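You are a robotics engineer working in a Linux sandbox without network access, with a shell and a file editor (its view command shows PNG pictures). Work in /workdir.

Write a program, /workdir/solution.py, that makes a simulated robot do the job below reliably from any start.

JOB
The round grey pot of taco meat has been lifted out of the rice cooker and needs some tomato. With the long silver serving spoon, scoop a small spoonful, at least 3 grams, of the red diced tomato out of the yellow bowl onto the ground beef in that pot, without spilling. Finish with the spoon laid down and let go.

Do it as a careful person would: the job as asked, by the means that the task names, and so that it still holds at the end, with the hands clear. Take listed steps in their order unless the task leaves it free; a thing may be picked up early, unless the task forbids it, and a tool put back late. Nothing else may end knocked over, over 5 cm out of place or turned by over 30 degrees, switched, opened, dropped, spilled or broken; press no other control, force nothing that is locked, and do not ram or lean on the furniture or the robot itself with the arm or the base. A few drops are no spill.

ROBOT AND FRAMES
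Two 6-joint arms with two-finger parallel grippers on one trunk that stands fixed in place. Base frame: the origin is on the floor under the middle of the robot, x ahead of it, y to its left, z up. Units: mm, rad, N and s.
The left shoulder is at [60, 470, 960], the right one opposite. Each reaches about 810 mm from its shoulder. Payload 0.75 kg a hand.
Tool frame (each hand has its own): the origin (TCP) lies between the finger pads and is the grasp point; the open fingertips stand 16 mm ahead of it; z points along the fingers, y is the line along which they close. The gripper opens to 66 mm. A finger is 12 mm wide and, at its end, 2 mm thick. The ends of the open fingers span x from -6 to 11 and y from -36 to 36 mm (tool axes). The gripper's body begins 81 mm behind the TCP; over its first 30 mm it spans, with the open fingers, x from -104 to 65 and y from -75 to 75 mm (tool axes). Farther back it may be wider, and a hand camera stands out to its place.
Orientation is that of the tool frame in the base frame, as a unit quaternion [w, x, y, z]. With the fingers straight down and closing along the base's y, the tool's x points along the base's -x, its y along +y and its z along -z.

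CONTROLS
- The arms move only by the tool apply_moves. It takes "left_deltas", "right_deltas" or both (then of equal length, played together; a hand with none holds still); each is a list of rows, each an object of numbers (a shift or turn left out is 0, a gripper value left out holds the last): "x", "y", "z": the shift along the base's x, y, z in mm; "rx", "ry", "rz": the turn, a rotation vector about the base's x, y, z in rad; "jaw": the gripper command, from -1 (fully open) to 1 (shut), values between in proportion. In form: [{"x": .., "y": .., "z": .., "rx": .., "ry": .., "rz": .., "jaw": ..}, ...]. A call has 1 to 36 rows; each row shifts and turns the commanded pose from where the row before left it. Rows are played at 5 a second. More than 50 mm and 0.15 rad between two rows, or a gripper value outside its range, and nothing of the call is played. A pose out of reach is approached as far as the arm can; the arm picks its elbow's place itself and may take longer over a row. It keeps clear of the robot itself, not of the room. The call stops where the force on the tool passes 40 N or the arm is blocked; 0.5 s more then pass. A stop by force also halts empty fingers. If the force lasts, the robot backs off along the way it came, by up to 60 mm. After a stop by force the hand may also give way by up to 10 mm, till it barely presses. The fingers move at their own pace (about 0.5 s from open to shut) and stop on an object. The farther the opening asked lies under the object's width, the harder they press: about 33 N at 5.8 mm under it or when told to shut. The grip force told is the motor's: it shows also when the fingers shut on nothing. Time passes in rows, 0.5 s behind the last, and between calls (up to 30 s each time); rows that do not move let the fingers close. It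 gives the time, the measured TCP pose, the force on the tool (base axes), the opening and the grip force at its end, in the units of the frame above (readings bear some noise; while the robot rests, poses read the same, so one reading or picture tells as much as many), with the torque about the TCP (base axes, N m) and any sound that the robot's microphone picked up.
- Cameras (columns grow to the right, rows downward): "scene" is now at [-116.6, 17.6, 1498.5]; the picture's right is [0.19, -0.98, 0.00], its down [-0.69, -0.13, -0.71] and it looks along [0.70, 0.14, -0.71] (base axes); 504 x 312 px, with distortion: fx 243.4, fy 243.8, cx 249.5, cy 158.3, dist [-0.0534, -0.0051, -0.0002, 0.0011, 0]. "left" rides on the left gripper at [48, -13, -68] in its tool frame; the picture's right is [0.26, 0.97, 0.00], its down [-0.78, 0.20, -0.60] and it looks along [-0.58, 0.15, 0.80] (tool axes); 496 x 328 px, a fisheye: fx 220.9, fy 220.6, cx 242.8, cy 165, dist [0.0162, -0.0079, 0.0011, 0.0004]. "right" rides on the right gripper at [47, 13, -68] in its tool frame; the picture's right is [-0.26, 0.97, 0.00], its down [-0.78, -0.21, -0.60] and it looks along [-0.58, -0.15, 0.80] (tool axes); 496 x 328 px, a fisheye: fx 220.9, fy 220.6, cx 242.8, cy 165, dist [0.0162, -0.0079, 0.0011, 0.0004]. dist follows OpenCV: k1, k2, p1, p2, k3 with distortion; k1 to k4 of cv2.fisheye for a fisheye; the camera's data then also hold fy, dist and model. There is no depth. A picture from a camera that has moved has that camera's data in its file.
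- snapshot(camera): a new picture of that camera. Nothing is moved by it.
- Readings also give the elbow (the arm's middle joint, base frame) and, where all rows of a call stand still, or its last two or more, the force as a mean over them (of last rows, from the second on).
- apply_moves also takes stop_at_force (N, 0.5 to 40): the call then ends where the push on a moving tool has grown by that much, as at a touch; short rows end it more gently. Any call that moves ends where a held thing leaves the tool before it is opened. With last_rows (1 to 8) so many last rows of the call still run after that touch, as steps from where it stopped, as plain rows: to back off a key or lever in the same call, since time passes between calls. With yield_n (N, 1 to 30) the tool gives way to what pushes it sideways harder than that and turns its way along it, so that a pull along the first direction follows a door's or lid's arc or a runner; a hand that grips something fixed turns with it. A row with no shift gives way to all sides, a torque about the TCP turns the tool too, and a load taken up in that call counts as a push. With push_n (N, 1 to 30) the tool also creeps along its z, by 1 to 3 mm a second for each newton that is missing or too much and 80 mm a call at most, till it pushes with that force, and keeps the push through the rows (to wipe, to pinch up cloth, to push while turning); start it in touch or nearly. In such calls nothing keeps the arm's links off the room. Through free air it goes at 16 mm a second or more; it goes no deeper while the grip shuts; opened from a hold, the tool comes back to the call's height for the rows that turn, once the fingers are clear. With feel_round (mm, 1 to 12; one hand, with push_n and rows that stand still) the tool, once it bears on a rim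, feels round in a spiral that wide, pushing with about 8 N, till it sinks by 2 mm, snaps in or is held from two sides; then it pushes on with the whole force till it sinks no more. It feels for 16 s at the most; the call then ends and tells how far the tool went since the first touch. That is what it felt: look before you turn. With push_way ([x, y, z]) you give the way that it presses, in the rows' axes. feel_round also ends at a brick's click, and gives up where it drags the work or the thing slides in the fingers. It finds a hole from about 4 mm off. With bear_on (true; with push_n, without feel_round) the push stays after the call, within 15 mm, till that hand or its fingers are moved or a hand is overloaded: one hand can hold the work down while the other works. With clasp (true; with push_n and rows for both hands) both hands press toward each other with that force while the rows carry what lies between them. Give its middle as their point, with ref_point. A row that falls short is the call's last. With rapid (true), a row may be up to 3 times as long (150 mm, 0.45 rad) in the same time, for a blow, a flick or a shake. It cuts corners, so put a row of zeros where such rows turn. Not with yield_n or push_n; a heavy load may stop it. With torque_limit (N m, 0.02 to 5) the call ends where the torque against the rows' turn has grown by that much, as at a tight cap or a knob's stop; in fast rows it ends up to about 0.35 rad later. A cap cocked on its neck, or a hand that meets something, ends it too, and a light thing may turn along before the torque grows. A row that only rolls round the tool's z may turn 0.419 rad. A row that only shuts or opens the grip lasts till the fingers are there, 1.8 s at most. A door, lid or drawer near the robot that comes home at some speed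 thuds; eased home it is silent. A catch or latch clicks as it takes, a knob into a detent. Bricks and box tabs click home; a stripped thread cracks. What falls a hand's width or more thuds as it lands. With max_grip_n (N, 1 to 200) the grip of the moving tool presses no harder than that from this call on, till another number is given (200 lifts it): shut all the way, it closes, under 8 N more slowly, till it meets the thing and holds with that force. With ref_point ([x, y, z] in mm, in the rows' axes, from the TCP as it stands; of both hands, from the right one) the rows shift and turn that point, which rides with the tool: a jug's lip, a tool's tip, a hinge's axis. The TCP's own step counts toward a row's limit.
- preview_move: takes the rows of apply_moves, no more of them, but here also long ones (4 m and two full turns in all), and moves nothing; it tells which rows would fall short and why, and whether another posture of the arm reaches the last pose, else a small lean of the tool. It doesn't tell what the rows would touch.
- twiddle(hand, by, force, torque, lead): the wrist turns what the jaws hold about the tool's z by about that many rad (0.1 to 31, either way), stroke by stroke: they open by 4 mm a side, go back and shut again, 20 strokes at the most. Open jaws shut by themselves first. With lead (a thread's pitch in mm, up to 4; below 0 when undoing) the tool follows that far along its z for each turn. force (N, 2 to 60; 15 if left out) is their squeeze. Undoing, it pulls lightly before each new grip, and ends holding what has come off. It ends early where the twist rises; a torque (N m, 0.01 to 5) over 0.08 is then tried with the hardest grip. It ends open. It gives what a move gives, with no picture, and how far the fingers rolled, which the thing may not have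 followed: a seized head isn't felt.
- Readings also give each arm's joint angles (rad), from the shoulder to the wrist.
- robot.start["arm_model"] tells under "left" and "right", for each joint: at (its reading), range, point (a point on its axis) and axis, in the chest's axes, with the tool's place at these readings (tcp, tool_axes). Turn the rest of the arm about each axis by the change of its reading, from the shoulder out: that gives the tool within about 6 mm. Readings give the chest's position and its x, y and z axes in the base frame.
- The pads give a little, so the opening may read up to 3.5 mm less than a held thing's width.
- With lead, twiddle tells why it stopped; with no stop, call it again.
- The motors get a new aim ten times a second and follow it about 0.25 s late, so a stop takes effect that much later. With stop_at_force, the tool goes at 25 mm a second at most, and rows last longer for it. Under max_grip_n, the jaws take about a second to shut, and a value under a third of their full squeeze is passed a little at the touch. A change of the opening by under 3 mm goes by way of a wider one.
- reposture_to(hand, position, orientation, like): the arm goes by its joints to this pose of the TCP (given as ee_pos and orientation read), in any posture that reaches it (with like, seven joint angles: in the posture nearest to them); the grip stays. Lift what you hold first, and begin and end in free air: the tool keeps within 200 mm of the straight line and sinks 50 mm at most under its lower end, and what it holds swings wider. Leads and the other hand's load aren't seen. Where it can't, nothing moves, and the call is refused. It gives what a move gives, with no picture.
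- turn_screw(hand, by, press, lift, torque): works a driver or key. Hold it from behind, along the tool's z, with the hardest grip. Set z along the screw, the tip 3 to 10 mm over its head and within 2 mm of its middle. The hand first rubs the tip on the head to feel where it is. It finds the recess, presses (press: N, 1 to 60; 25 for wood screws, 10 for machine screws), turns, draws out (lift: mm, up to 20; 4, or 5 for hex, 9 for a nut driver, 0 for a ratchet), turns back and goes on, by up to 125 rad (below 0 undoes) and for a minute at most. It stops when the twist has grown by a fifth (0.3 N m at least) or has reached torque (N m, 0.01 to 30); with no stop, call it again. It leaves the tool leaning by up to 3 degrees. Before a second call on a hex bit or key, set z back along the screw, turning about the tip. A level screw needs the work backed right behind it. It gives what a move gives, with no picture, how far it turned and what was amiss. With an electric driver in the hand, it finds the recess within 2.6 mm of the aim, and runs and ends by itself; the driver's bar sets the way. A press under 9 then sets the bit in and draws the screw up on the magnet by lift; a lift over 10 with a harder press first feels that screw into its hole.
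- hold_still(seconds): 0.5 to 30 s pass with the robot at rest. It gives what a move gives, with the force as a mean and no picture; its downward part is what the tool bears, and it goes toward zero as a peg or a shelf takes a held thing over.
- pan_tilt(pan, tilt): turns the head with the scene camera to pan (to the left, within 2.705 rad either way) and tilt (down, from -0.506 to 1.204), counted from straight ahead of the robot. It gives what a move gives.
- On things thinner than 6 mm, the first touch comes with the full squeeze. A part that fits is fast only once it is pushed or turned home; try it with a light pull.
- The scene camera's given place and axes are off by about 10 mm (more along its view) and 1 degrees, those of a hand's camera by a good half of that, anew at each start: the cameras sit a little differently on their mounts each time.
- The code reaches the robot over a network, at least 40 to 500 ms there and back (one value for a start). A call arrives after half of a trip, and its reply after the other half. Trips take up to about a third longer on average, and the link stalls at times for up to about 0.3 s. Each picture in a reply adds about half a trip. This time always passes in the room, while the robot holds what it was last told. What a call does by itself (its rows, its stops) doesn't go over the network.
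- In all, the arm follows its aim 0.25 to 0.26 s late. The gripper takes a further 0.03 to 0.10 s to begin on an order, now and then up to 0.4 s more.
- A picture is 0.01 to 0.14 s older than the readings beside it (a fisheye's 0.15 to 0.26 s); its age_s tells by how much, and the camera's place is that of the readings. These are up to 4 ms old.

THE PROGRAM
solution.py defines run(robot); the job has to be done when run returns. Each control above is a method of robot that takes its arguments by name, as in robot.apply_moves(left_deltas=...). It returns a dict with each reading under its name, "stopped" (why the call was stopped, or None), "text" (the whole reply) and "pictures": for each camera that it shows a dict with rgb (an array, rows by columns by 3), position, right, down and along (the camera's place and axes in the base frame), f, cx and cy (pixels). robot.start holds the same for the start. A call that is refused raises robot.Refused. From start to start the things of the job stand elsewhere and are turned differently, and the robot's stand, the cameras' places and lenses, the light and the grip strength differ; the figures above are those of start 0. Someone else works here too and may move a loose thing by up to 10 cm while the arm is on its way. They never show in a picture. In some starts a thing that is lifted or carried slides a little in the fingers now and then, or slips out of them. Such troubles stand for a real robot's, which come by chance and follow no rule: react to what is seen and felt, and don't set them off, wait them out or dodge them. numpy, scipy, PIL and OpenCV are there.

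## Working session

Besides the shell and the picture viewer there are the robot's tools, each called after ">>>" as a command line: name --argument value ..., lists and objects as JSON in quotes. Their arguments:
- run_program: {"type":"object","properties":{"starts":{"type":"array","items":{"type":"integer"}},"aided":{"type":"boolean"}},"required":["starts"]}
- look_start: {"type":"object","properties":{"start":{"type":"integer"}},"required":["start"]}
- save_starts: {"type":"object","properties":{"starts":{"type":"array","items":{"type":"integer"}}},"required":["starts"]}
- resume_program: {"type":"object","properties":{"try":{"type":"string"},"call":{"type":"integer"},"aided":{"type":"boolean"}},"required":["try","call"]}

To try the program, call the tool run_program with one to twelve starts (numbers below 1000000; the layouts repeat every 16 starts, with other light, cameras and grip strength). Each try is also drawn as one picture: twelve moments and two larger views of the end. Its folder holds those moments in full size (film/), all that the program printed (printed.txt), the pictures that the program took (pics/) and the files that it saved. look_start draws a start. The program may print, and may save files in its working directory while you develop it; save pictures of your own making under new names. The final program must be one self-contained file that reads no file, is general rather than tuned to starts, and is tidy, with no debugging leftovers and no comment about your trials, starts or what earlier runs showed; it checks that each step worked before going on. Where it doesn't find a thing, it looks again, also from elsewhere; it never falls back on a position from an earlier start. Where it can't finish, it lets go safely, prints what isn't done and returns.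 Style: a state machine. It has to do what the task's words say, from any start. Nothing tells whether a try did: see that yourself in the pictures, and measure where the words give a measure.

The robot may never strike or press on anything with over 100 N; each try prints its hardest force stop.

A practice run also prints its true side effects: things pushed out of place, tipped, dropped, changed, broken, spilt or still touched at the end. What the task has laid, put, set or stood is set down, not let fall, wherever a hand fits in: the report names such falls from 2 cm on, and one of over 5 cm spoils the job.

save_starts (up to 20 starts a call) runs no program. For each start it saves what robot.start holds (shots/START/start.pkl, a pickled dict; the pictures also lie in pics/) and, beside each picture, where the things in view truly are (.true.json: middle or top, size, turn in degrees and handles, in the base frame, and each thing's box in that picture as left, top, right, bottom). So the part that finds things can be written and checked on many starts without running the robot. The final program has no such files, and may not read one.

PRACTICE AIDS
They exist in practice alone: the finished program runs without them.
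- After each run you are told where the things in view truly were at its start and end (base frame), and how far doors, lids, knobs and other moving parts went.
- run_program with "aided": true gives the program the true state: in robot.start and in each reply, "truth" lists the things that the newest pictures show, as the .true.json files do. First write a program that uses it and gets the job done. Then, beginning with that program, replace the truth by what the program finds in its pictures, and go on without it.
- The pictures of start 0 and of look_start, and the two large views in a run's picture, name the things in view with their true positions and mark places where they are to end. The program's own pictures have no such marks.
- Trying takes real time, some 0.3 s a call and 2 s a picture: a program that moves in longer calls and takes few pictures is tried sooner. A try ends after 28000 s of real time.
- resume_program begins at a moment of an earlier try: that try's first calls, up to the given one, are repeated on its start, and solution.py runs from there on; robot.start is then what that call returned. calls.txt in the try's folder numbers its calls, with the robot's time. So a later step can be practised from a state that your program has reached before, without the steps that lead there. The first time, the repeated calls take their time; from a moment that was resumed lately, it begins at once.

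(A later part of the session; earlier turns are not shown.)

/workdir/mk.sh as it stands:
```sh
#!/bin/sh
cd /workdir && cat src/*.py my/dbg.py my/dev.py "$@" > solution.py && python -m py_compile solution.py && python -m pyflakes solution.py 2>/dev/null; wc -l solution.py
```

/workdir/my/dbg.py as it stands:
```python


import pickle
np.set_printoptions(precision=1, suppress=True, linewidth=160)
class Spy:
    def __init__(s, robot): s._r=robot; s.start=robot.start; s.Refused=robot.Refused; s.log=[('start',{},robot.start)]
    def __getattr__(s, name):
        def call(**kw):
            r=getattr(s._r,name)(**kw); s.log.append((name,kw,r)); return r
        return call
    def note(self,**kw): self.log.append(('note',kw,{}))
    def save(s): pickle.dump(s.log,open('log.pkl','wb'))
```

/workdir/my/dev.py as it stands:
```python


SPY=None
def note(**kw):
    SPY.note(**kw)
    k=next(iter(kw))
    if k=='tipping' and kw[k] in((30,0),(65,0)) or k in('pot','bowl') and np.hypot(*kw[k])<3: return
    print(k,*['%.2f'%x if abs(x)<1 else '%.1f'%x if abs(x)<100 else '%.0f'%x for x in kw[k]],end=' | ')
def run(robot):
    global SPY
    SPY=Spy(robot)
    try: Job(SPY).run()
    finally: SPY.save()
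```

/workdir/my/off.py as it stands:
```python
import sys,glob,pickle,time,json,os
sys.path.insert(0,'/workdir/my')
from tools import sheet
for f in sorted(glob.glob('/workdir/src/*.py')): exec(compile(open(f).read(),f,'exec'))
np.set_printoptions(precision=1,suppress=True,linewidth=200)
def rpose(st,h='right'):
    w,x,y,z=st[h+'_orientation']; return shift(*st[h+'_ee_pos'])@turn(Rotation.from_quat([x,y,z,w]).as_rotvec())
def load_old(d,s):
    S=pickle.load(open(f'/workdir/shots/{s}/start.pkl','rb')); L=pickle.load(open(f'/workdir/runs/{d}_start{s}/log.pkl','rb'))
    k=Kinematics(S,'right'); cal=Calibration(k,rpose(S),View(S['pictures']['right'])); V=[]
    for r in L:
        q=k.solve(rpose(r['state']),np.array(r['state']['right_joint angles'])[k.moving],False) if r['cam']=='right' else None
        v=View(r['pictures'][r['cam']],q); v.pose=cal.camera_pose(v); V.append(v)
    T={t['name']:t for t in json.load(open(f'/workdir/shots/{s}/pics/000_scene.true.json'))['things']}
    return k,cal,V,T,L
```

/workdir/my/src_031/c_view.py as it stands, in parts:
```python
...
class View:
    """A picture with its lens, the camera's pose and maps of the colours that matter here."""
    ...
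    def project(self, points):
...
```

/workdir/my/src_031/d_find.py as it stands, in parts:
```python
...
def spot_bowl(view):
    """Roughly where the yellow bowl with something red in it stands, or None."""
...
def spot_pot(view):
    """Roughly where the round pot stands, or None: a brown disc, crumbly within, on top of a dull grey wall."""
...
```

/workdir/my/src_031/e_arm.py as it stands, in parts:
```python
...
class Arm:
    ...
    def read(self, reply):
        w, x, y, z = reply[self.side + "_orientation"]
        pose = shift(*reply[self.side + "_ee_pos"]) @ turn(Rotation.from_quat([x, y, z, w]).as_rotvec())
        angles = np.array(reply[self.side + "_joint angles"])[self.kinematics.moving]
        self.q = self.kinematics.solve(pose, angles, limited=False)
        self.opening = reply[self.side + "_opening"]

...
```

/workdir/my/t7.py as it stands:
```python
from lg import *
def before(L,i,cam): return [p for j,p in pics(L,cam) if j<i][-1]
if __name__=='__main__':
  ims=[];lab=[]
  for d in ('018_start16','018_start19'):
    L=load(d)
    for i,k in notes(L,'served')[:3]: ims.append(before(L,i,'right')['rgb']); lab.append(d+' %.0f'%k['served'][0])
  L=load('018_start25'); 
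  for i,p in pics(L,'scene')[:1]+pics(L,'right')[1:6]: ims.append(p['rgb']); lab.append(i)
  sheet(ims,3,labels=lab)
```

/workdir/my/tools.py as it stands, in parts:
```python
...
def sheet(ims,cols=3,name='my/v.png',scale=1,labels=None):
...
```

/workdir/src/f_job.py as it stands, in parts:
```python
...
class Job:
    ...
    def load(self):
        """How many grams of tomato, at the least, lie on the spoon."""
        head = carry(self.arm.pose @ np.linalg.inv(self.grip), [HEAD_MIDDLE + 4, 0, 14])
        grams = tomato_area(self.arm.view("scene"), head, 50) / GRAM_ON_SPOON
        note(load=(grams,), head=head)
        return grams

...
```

View /workdir/runs/032_start201/film.png

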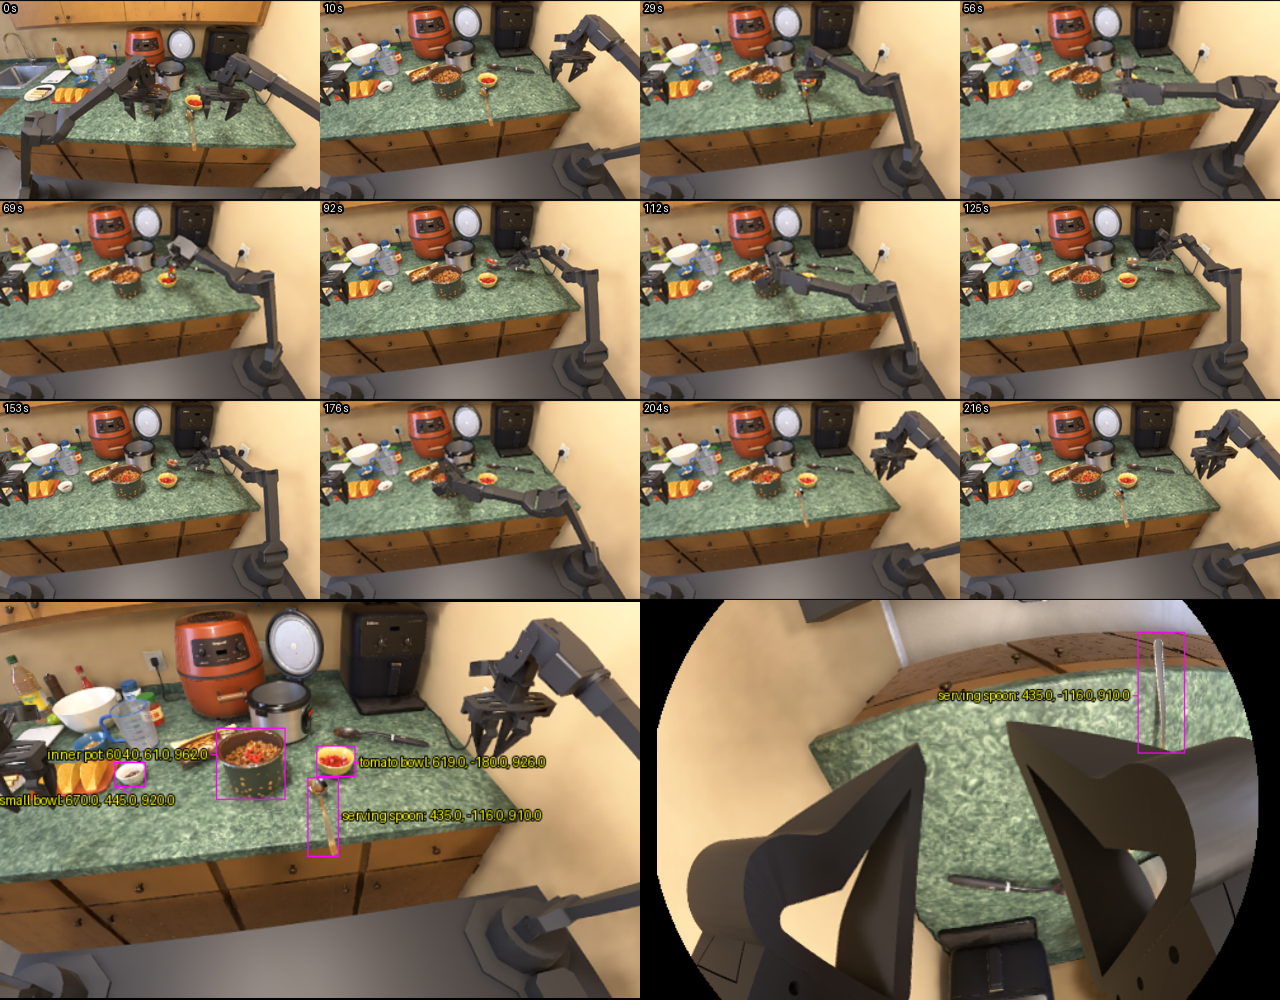

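```bash
cd /workdir/my && cat > u1.py <<'EOF'
# sheet for unaided runs: close-up of pot (last hand picture) + last scene picture round pot/bowl/spoon
from off import *
import glob,json
def pic(f):
    d=json.load(open(f[:-4]+'.json')); d['rgb']=cv2.imread(f)[...,::-1].copy(); return d
ims=[];lab=[]
for d in sys.argv[1:]:
    D='/workdir/runs/'+d+'/pics/'
    s=pic(sorted(glob.glob(D+'*_scene.png'))[-1]); h=pic(sorted(glob.glob(D+'*_right.png'))[-1])
    v=View(s); p=spot_pot(v); b=spot_bowl(v); u,w=v.project(np.r_[(p+b)/2,920]).astype(int)
    hv=View(h); hu,hw=hv.project(np.r_[p,995]).astype(int); hu=int(np.clip(hu,90,400)); hw=int(np.clip(hw,90,238))
    a=cv2.resize(h['rgb'][hw-90:hw+90,hu-90:hu+90],(380,380),interpolation=cv2.INTER_CUBIC)
    c=cv2.resize(s['rgb'][w-45:w+80,u-75:u+75],(456,380),interpolation=cv2.INTER_CUBIC)
    ims.append(np.hstack([a,c])); lab.append(d[4:]+' '+open(D+'../printed.txt').read().strip().splitlines()[-1][:18])
sheet(ims,2,labels=lab)
EOF
python u1.py 032_start20{0,1,2,3,4,5} && cp v.png v1.png && python u1.py 032_start20{6,7,8,9} 032_start21{0,1} && cp v.png v2.png; cut -c1-90 ../runs/032_start201/calls.txt | sed -n '40,90p'
```

```text
40 83.9 s apply_moves
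41 87.4 s apply_moves
42 91.3 s apply_moves
43 91.7 s snapshot
44 92.4 s snapshot
45 95.0 s apply_moves
46 103.2 s apply_moves
47 103.6 s snapshot
48 112.0 s apply_moves
49 115.2 s apply_moves
50 119.9 s apply_moves
51 120.3 s snapshot
52 123.9 s apply_moves
53 124.3 s snapshot
54 125.0 s snapshot
55 131.2 s apply_moves
56 133.5 s apply_moves
57 134.6 s apply_moves
58 142.8 s apply_moves
59 144.9 s apply_moves
60 148.2 s apply_moves
61 152.2 s apply_moves
62 152.6 s snapshot
63 153.2 s snapshot
64 155.8 s apply_moves
65 164.0 s apply_moves
66 164.6 s snapshot
67 173.0 s apply_moves
68 176.1 s apply_moves
69 180.8 s apply_moves
70 181.3 s snapshot
71 183.0 s hold_still
72 186.5 s apply_moves
73 190.1 s apply_moves
74 192.0 s apply_moves
75 193.3 s apply_moves
76 195.0 s apply_moves
77 196.7 s apply_moves
78 199.2 s apply_moves
79 201.6 s apply_moves
80 204.5 s apply_moves
81 204.9 s snapshot
82 205.6 s snapshot
83 209.6 s apply_moves
84 210.9 s hold_still
85 211.3 s snapshot
86 215.1 s apply_moves
87 215.4 s snapshot
```

View /workdir/my/v1.png

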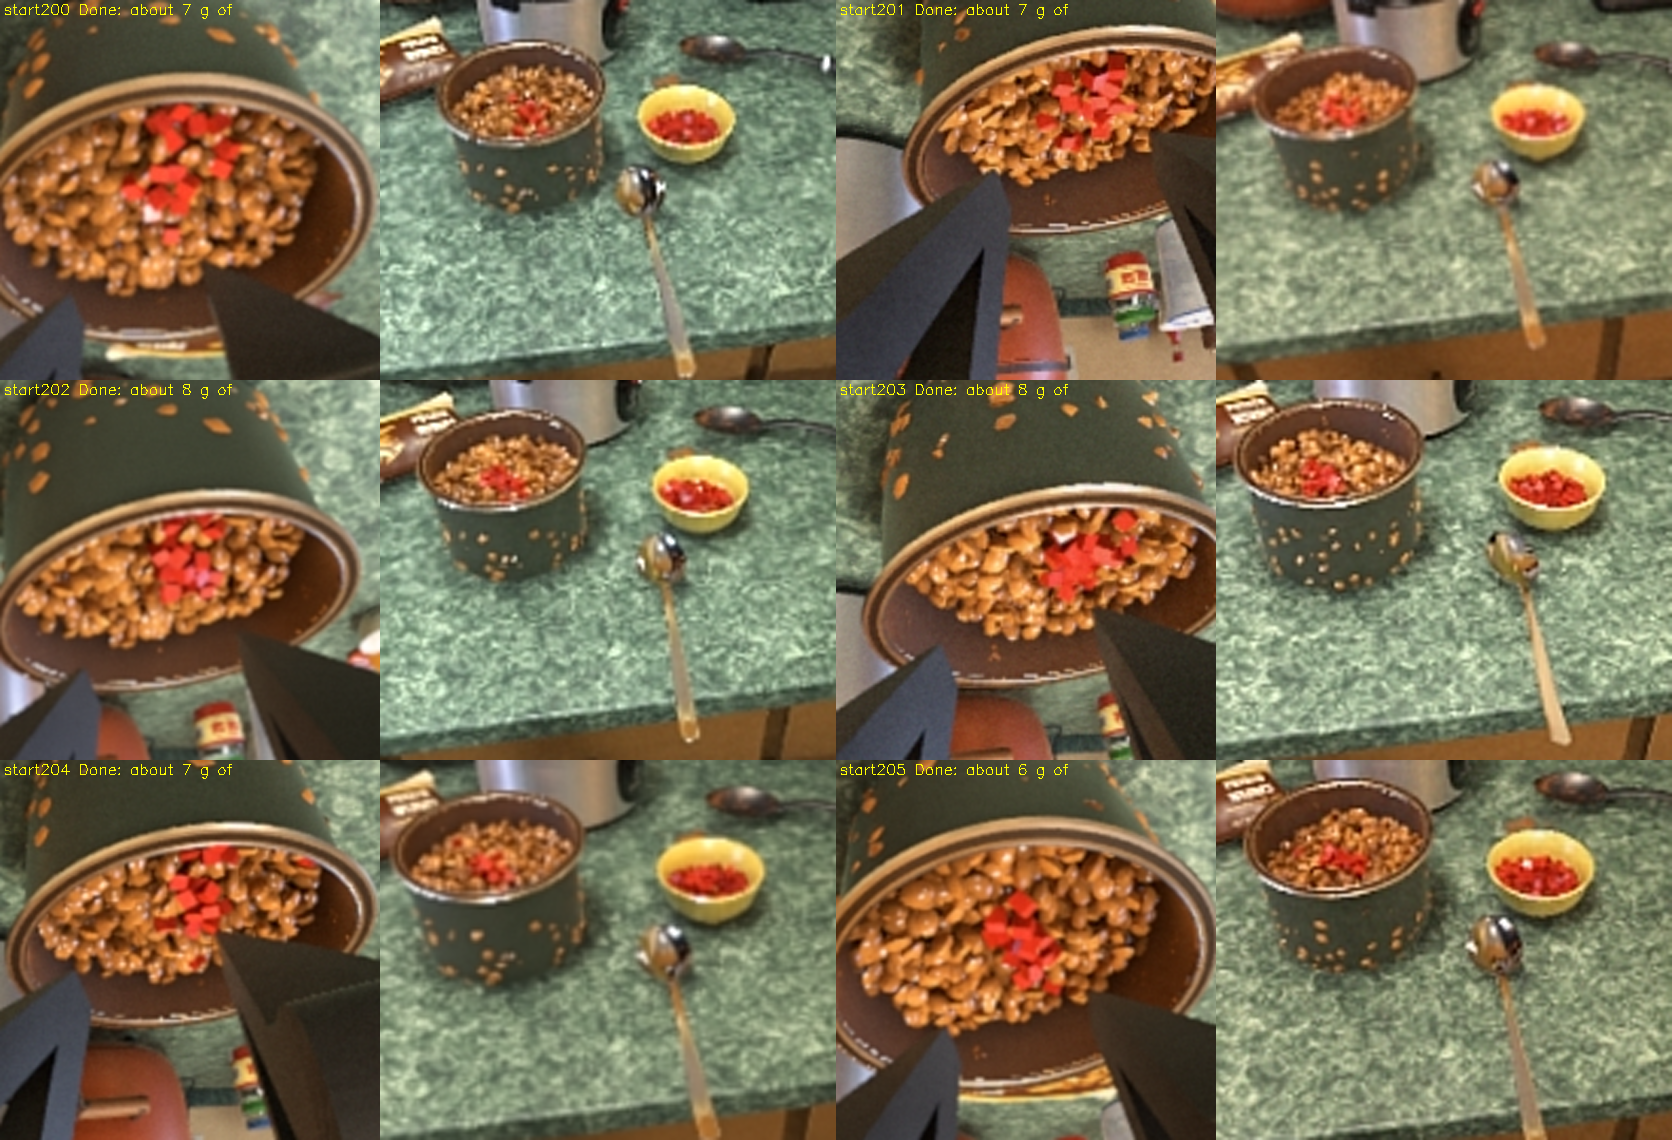

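View /workdir/my/v2.png

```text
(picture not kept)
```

```bash
cd /workdir/my && cat > u2.py <<'EOF'
from off import *
import glob,json
ims=[];lab=[]
for d in sys.argv[1:]:
    for f in sorted(glob.glob('/workdir/runs/'+d+'/pics/*_scene.png'))[4:]:
        im=cv2.imread(f)[...,::-1]; ims.append(cv2.resize(im[50:170,160:330],(408,288),interpolation=cv2.INTER_CUBIC)); lab.append(f[-13:-10])
sheet(ims,4,labels=lab)
EOF
python u2.py 032_start201
```

```text
(no output)
```

View /workdir/my/v.png

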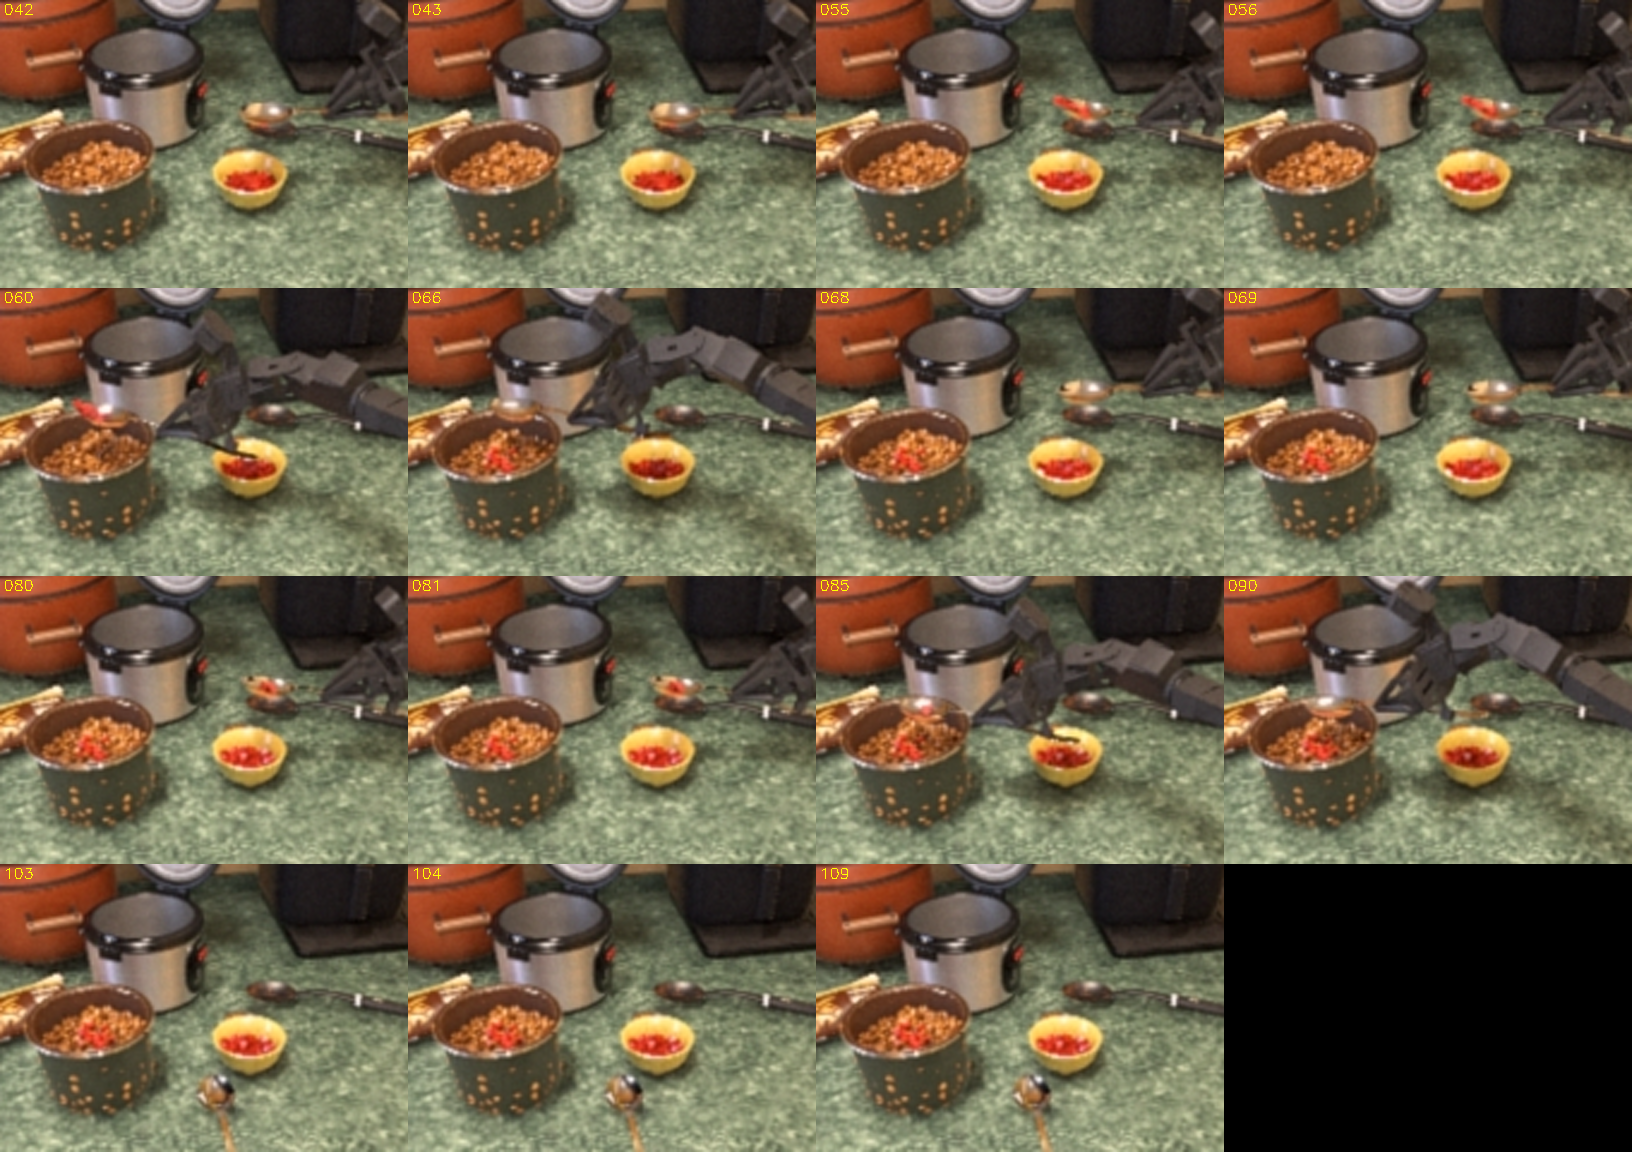

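```bash
cd /workdir && ./mk.sh && cat my/t15.py
```

```text
1024 solution.py
from t7 import *
def pitchlog(d,every=2.0):
  L=load(d); cal,qof,n=rig(L); last=None
  for i,(nm,k,r) in enumerate(L):
    t=tr(r)
    if nm=='note' and 'errors' in k: cal.errors=k['errors']; last=None; print()
    if nm in('apply_moves','hold_still') and t and 1<r['right_opening']<14:
        P=cal.tool_pose(qof(r)); g=P@np.linalg.inv(GRIP); G=np.linalg.inv(g); c,h=carry(G,t['centre']),carry(G,t['handles'][0])
        pit=np.degrees(np.arctan2(h[2]-c[2]+1,c[0]-h[0]))
        if last is None or abs(pit-last)>every: print(f"{i}:{r['time_s']:.0f}s z{P[2,3]-900:.0f} th{-np.degrees(np.arcsin(g[2,0])):.0f} p{pit:.0f} x{c[0]:.0f} z{c[2]:.0f} o{r['right_opening']}",end=' | '); last=pit
def moves(d):
  L=load(d); last={}
  for i,(nm,k,r) in enumerate(L):
    for t in [t for t in r.get('truth') or [] if t['name']!='taco shell']:
        c=np.r_[t['centre'],t.get('yaw',0)]
        if t['name'] in last and np.abs(c-last[t['name']]).max()>4 and (t['name']!='serving spoon' or r.get('right_opening',0)>20): print(i,nm,r.get('time_s'),t['name'],last[t['name']],c,r.get('right_ee_pos'))
        last[t['name']]=c
if __name__=='__main__':
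  for d in sys.argv[1:]: print(d,end=' '); pitchlog(d); print(); moves(d)
```

>>> run_program --starts '[201,212,213,214,215,217,233,249]' --aided true

```text
start 201: the program ran to its end; ended at 153 s after 65 calls; force stops 0; side effects: none; picture: runs/033_start201/film.png
truly, at the start (base frame, mm): serving spoon middle [440.0, -143.0, 910.0], turned 0.0 degrees; tomato bowl middle [620.0, -180.0, 926.0], turned -90.0 degrees; inner pot middle [604.0, 61.0, 962.0], turned 86.0 degrees
truly, at the end (base frame, mm): serving spoon middle [436.0, -118.0, 910.0], turned 0.0 degrees; tomato bowl middle [620.0, -180.0, 926.0], turned -90.0 degrees; inner pot middle [604.0, 61.0, 962.0], turned 86.0 degrees; small bowl middle [670.0, 445.0, 920.0], turned -90.0 degrees
truly, parts that move: cook button slides from 0 (shut) to 2 (open) mm: -0 at the start, -0 to -0 on the way, -0 at the end; packet drawer slides from 0 (shut) to 340 (open) mm: 0 at the start, 0 to 0 on the way, 0 at the end; linen drawer slides from 0 (shut) to 340 (open) mm: 0 at the start, 0 to 0 on the way, 0 at the end; lid release button slides from 0 (shut) to 4 (open) mm: -0 at the start, -0 to -0 on the way, -0 at the end; warm button slides from 0 (shut) to 2 (open) mm: -0 at the start, -0 to -0 on the way, -0 at the end; black air fryer heat dial turns from 0 (shut) to 240 (open) degrees: 0 at the start, 0 to 0 on the way, 0 at the end; rice cooker lid turns from 0 (shut) to 91 (open) degrees: 91 at the start, 91 to 91 on the way, 91 at the end
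survey 0.35 0.53 -1.8 0.50 1.2 0.12 | confirm -2.5 0.77 0.38 | confirm -12.2 0.11 0.27 | grasp -0.76 -0.44 -0.14 | load 4.1 | load 0.00 | down 0.59 0.12 4.8 | served 5.5 8.5 | Done: about 8 g of tomato is on the beef, and the spoon lies on the counter.

start 212: the program ran to its end; ended at 283 s after 154 calls; force stops 0; side effects: none; picture: runs/033_start212/film.png
truly, at the start (base frame, mm): serving spoon middle [440.0, -193.0, 910.0], turned 0.0 degrees; tomato bowl middle [620.0, -230.0, 926.0], turned -90.0 degrees; inner pot middle [612.0, 31.0, 962.0], turned 178.0 degrees; small bowl middle [670.0, 395.0, 920.0], turned -90.0 degrees; taco shell middle [702.0, 523.0, 932.0], turned 4.0 degrees; taco shell middle [702.0, 595.0, 932.0], turned 1.0 degrees; taco platter middle [702.0, 595.0, 907.0], turned -89.0 degrees; taco shell middle [702.0, 667.0, 932.0], turned -2.0 degrees; utensil drawer middle [546.0, 356.0, 742.0], slid to 0.0 (shut 0.0, open 340.0)
truly, at the end (base frame, mm): serving spoon middle [436.0, -166.0, 910.0], turned 0.0 degrees; tomato bowl middle [620.0, -230.0, 926.0], turned -90.0 degrees; inner pot middle [612.0, 31.0, 962.0], turned 178.0 degrees; small bowl middle [670.0, 395.0, 920.0], turned -90.0 degrees
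truly, parts that move: utensil drawer slides from 0 (shut) to 340 (open) mm: 0 at the start, 0 to 0 on the way, 0 at the end; packet drawer slides from 0 (shut) to 340 (open) mm: 0 at the start, 0 to 0 on the way, 0 at the end; linen drawer slides from 0 (shut) to 340 (open) mm: 0 at the start, 0 to 0 on the way, 0 at the end; lid release button slides from 0 (shut) to 4 (open) mm: -0 at the start, -0 to -0 on the way, -0 at the end; cook button slides from 0 (shut) to 2 (open) mm: -0 at the start, -0 to -0 on the way, -0 at the end; warm button slides from 0 (shut) to 2 (open) mm: -0 at the start, -0 to -0 on the way, -0 at the end; black air fryer heat dial turns from 0 (shut) to 240 (open) degrees: 0 at the start, 0 to 0 on the way, 0 at the end; rice cooker lid turns from 0 (shut) to 91 (open) degrees: 91 at the start, 91 to 91 on the way, 91 at the end
survey 0.37 0.44 -3.0 -0.50 1.5 0.00 | confirm -3.7 0.53 0.42 | confirm 2.5 -0.02 0.28 | grasp 0.32 0.75 -0.21 | load 1.1 | load 0.00 | scoop: the spoon sits badly in the fingers
down -0.63 1.2 5.8 | served 2.9 2.9 | inspect: there is too little tomato on the beef
survey 0.32 0.41 -3.0 -0.50 3.2 -0.12 | confirm -1.0 0.74 0.43 | confirm -4.2 -0.51 0.23 | grasp -0.94 0.24 1.1 | load 3.5 | load 0.00 | down 1.2 0.24 6.1 | pot -2.5 3.1 | served 6.7 7.2 | Done: about 7 g of tomato is on the beef, and the spoon lies on the counter.

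start 213: the program ran to its end; ended at 210 s after 119 calls; force stops 0; side effects: none; picture: runs/033_start213/film.png
truly, at the start (base frame, mm): serving spoon middle [440.0, -143.0, 910.0], turned 0.0 degrees; tomato bowl middle [620.0, -180.0, 926.0], turned -90.0 degrees; inner pot middle [612.0, 15.0, 962.0], turned 178.0 degrees
truly, at the end (base frame, mm): serving spoon middle [439.0, -114.0, 910.0], turned 1.0 degrees; tomato bowl middle [620.0, -180.0, 926.0], turned -90.0 degrees; inner pot middle [612.0, 15.0, 962.0], turned 178.0 degrees; small bowl middle [670.0, 445.0, 920.0], turned -90.0 degrees
truly, parts that move: linen drawer slides from 0 (shut) to 340 (open) mm: 0 at the start, 0 to 0 on the way, 0 at the end; packet drawer slides from 0 (shut) to 340 (open) mm: 0 at the start, 0 to 0 on the way, 0 at the end; lid release button slides from 0 (shut) to 4 (open) mm: -0 at the start, -0 to -0 on the way, -0 at the end; rice cooker lid turns from 0 (shut) to 91 (open) degrees: 91 at the start, 91 to 91 on the way, 91 at the end; cook button slides from 0 (shut) to 2 (open) mm: -0 at the start, -0 to -0 on the way, -0 at the end; warm button slides from 0 (shut) to 2 (open) mm: -0 at the start, -0 to -0 on the way, -0 at the end
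survey 0.54 0.45 -3.0 0.25 0.75 -0.25 | confirm -3.5 1.2 0.41 | confirm -12.0 0.23 0.33 | grasp 1.2 -1.4 0.40 | lift: the right arm stopped: stopped in row 17 (right hand): the held thing left the tool; the commanded pose is now the measured one
survey 0.46 0.33 -1.8 -1.2 2.2 -2.4 | steeper 0.00 84.0 | confirm -2.0 1.2 0.41 | confirm -6.0 0.02 0.36 | grasp -0.44 0.92 -0.14 | load 7.9 | pot 2.5 -3.8 | load 0.00 | down -0.41 3.0 6.0 | served 4.3 7.4 | Done: about 7 g of tomato is on the beef, and the spoon lies on the counter.

start 214: the program ran to its end; ended at 147 s after 74 calls; force stops 0; side effects: none; picture: runs/033_start214/film.png
truly, at the start (base frame, mm): serving spoon middle [390.0, -193.0, 910.0], turned 0.0 degrees; tomato bowl middle [570.0, -230.0, 926.0], turned -90.0 degrees; inner pot middle [550.0, -30.0, 962.0], turned 172.0 degrees
truly, at the end (base frame, mm): serving spoon middle [392.0, -167.0, 910.0], turned 0.0 degrees; tomato bowl middle [569.0, -228.0, 926.0], turned -90.0 degrees; inner pot middle [550.0, -30.0, 962.0], turned 172.0 degrees; small bowl middle [620.0, 395.0, 920.0], turned -90.0 degrees; black air fryer plug middle [590.0, -688.0, 1062.0], turned -180.0 degrees; taco shell middle [652.0, 523.0, 932.0], turned 4.0 degrees
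truly, parts that move: linen drawer slides from 0 (shut) to 340 (open) mm: 0 at the start, 0 to 0 on the way, 0 at the end; packet drawer slides from 0 (shut) to 340 (open) mm: 0 at the start, 0 to 0 on the way, 0 at the end; lid release button slides from 0 (shut) to 4 (open) mm: -0 at the start, -0 to -0 on the way, -0 at the end; cook button slides from 0 (shut) to 2 (open) mm: -0 at the start, -0 to -0 on the way, -0 at the end; warm button slides from 0 (shut) to 2 (open) mm: -0 at the start, -0 to -0 on the way, -0 at the end; black air fryer heat dial turns from 0 (shut) to 240 (open) degrees: 0 at the start, 0 to 0 on the way, 0 at the end; rice cooker lid turns from 0 (shut) to 91 (open) degrees: 91 at the start, 91 to 91 on the way, 91 at the end
survey 0.41 0.44 -2.2 0.75 0.75 -0.38 | confirm -3.0 0.16 0.41 | confirm -12.0 -0.02 0.30 | grasp -1.1 0.81 -0.68 | load 9.7 | pot 2.1 -2.1 | load 0.00 | down 1.0 -1.2 2.5 | served 5.6 8.3 | Done: about 8 g of tomato is on the beef, and the spoon lies on the counter.

start 215: the program ran to its end; ended at 133 s after 75 calls; force stops 0; side effects: none; picture: runs/033_start215/film.png
truly, at the start (base frame, mm): serving spoon middle [340.0, -143.0, 910.0], turned 0.0 degrees; tomato bowl middle [520.0, -180.0, 926.0], turned -90.0 degrees; inner pot middle [506.0, 5.0, 962.0], turned 93.0 degrees; small bowl middle [570.0, 445.0, 920.0], turned -90.0 degrees; taco shell middle [602.0, 573.0, 932.0], turned 4.0 degrees; taco shell middle [602.0, 645.0, 932.0], turned 1.0 degrees; taco platter middle [602.0, 645.0, 907.0], turned -89.0 degrees; taco shell middle [602.0, 717.0, 932.0], turned -2.0 degrees; utensil drawer middle [446.0, 406.0, 742.0], slid to 0.0 (shut 0.0, open 340.0); measuring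 jug middle [772.0, 491.0, 973.0], turned 110.0 degrees; cook button middle [710.0, -121.0, 963.0], slid to -0.0 (shut 0.0, open 2.0); linen drawer middle [446.0, -16.0, 742.0], slid to 0.0 (shut 0.0, open 340.0); lid release button middle [685.0, 30.0, 1028.0], slid to -0.0 (shut 0.0, open 4.0); potato wedge bag middle [708.0, 221.0, 920.0]
truly, at the end (base frame, mm): serving spoon middle [333.0, -120.0, 910.0], turned 1.0 degrees; tomato bowl middle [520.0, -180.0, 926.0], turned -90.0 degrees; inner pot middle [506.0, 5.0, 962.0], turned 93.0 degrees; black air fryer plug middle [540.0, -638.0, 1062.0], turned 180.0 degrees; small bowl middle [570.0, 445.0, 920.0], turned -90.0 degrees; taco shell middle [602.0, 573.0, 932.0], turned 4.0 degrees; cooking spoon middle [655.0, -365.0, 915.0], turned 68.0 degrees; utensil drawer middle [446.0, 406.0, 742.0], slid to 0.0 (shut 0.0, open 340.0); packet drawer middle [446.0, -439.0, 742.0], slid to 0.0 (shut 0.0, open 340.0)
truly, parts that move: utensil drawer slides from 0 (shut) to 340 (open) mm: 0 at the start, 0 to 0 on the way, 0 at the end; cook button slides from 0 (shut) to 2 (open) mm: -0 at the start, -0 to -0 on the way, -0 at the end; linen drawer slides from 0 (shut) to 340 (open) mm: 0 at the start, 0 to 0 on the way, 0 at the end; lid release button slides from 0 (shut) to 4 (open) mm: -0 at the start, -0 to -0 on the way, -0 at the end; packet drawer slides from 0 (shut) to 340 (open) mm: 0 at the start, 0 to 0 on the way, 0 at the end; warm button slides from 0 (shut) to 2 (open) mm: -0 at the start, -0 to -0 on the way, -0 at the end; rice cooker lid turns from 0 (shut) to 91 (open) degrees: 91 at the start, 91 to 91 on the way, 91 at the end; black air fryer heat dial turns from 0 (shut) to 240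 (open) degrees: 0 at the start, 0 to 0 on the way, 0 at the end
survey 0.44 0.45 -1.5 0.50 2.2 -0.25 | confirm -3.7 0.55 0.44 | confirm -4.5 0.19 0.31 | grasp 0.97 -1.4 0.70 | load 11.6 | load 0.00 | down 0.97 -0.28 8.2 | served 8.6 9.6 | Done: about 10 g of tomato is on the beef, and the spoon lies on the counter.

start 217: the program ran to its end; ended at 138 s after 76 calls; force stops 1, the hardest at 40 N; side effects: none; picture: runs/033_start217/film.png
truly, at the start (base frame, mm): serving spoon middle [440.0, -143.0, 910.0], turned 0.0 degrees; tomato bowl middle [620.0, -180.0, 926.0], turned -90.0 degrees; inner pot middle [604.0, 61.0, 962.0], turned 86.0 degrees
truly, at the end (base frame, mm): serving spoon middle [436.0, -114.0, 910.0], turned 2.0 degrees; tomato bowl middle [620.0, -180.0, 926.0], turned -90.0 degrees; inner pot middle [604.0, 61.0, 962.0], turned 86.0 degrees; small bowl middle [670.0, 445.0, 920.0], turned -90.0 degrees
truly, parts that move: packet drawer slides from 0 (shut) to 340 (open) mm: 0 at the start, 0 to 0 on the way, 0 at the end; linen drawer slides from 0 (shut) to 340 (open) mm: 0 at the start, 0 to 0 on the way, 0 at the end; lid release button slides from 0 (shut) to 4 (open) mm: -0 at the start, -0 to -0 on the way, -0 at the end; cook button slides from 0 (shut) to 2 (open) mm: -0 at the start, -0 to -0 on the way, -0 at the end; warm button slides from 0 (shut) to 2 (open) mm: -0 at the start, -0 to -0 on the way, -0 at the end; black air fryer heat dial turns from 0 (shut) to 240 (open) degrees: 0 at the start, 0 to 0 on the way, 0 at the end; rice cooker lid turns from 0 (shut) to 91 (open) degrees: 91 at the start, 91 to 91 on the way, 91 at the end
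survey 0.41 0.45 -2.8 0.50 3.8 0.00 | confirm -3.2 -0.20 0.44 | confirm -9.3 0.12 0.31 | grasp -1.3 0.95 -1.1 | load 7.3 | pour: the right arm stopped: stopped in row 14 (right hand): the force on the tool passed its limit at 40 N (the readings are from after the stop); the commanded pose is now the measured one
down -0.16 2.0 1.1 | served 6.0 8.7 | Done: about 9 g of tomato is on the beef, and the spoon lies on the counter.

start 233: the program ran to its end; ended at 139 s after 76 calls; force stops 0; side effects: none; picture: runs/033_start233/film.png
truly, at the start (base frame, mm): serving spoon middle [440.0, -143.0, 910.0], turned 0.0 degrees; tomato bowl middle [620.0, -180.0, 926.0], turned -90.0 degrees; inner pot middle [604.0, 61.0, 962.0], turned 86.0 degrees
truly, at the end (base frame, mm): serving spoon middle [437.0, -114.0, 910.0], turned 1.0 degrees; tomato bowl middle [620.0, -180.0, 926.0], turned -90.0 degrees; inner pot middle [604.0, 61.0, 962.0], turned 86.0 degrees; small bowl middle [670.0, 445.0, 920.0], turned -90.0 degrees
truly, parts that move: packet drawer slides from 0 (shut) to 340 (open) mm: 0 at the start, 0 to 0 on the way, 0 at the end; linen drawer slides from 0 (shut) to 340 (open) mm: 0 at the start, 0 to 0 on the way, 0 at the end; lid release button slides from 0 (shut) to 4 (open) mm: -0 at the start, -0 to -0 on the way, -0 at the end; cook button slides from 0 (shut) to 2 (open) mm: -0 at the start, -0 to -0 on the way, -0 at the end; warm button slides from 0 (shut) to 2 (open) mm: -0 at the start, -0 to -0 on the way, -0 at the end; black air fryer heat dial turns from 0 (shut) to 240 (open) degrees: 0 at the start, 0 to 0 on the way, 0 at the end; rice cooker lid turns from 0 (shut) to 91 (open) degrees: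 91 at the start, 91 to 91 on the way, 91 at the end
survey 0.33 0.47 -3.2 -0.25 2.8 0.00 | confirm -3.5 -0.21 0.42 | confirm -7.3 -0.05 0.32 | grasp 0.76 -1.2 -0.81 | load 4.5 | load 0.00 | down 1.8 0.51 2.4 | served 4.6 6.9 | Done: about 7 g of tomato is on the beef, and the spoon lies on the counter.

start 249: the program ran to its end; ended at 197 s after 112 calls; force stops 0; side effects: none; picture: runs/033_start249/film.png
truly, at the start (base frame, mm): serving spoon middle [440.0, -143.0, 910.0], turned 0.0 degrees; tomato bowl middle [620.0, -180.0, 926.0], turned -90.0 degrees; inner pot middle [604.0, 61.0, 962.0], turned 86.0 degrees
truly, at the end (base frame, mm): serving spoon middle [443.0, -117.0, 910.0], turned 0.0 degrees; tomato bowl middle [620.0, -180.0, 926.0], turned -90.0 degrees; inner pot middle [604.0, 61.0, 962.0], turned 86.0 degrees; small bowl middle [670.0, 445.0, 920.0], turned -90.0 degrees
truly, parts that move: linen drawer slides from 0 (shut) to 340 (open) mm: 0 at the start, 0 to 0 on the way, 0 at the end; packet drawer slides from 0 (shut) to 340 (open) mm: 0 at the start, 0 to 0 on the way, 0 at the end; lid release button slides from 0 (shut) to 4 (open) mm: -0 at the start, -0 to -0 on the way, -0 at the end; rice cooker lid turns from 0 (shut) to 91 (open) degrees: 91 at the start, 91 to 91 on the way, 91 at the end; cook button slides from 0 (shut) to 2 (open) mm: -0 at the start, -0 to -0 on the way, -0 at the end; warm button slides from 0 (shut) to 2 (open) mm: -0 at the start, -0 to -0 on the way, -0 at the end; black air fryer heat dial turns from 0 (shut) to 240 (open) degrees: 0 at the start, 0 to 0 on the way, 0 at the end
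survey 0.30 0.37 -3.2 -0.25 1.2 0.00 | confirm -4.7 1.5 0.39 | confirm -18.7 0.95 0.30 | grasp 0.04 -1.2 -0.94 | lift: the right arm stopped: stopped in row 15 (right hand): the held thing left the tool; the commanded pose is now the measured one
survey 0.20 0.38 -4.0 -1.8 2.2 -1.2 | confirm 2.0 0.48 0.39 | confirm 6.0 -0.17 0.27 | grasp -0.71 0.05 -0.55 | load 9.8 | pot 4.0 -3.8 | load 0.00 | down 0.86 -0.14 3.1 | served 7.3 9.5 | Done: about 10 g of tomato is on the beef, and the spoon lies on the counter.
```

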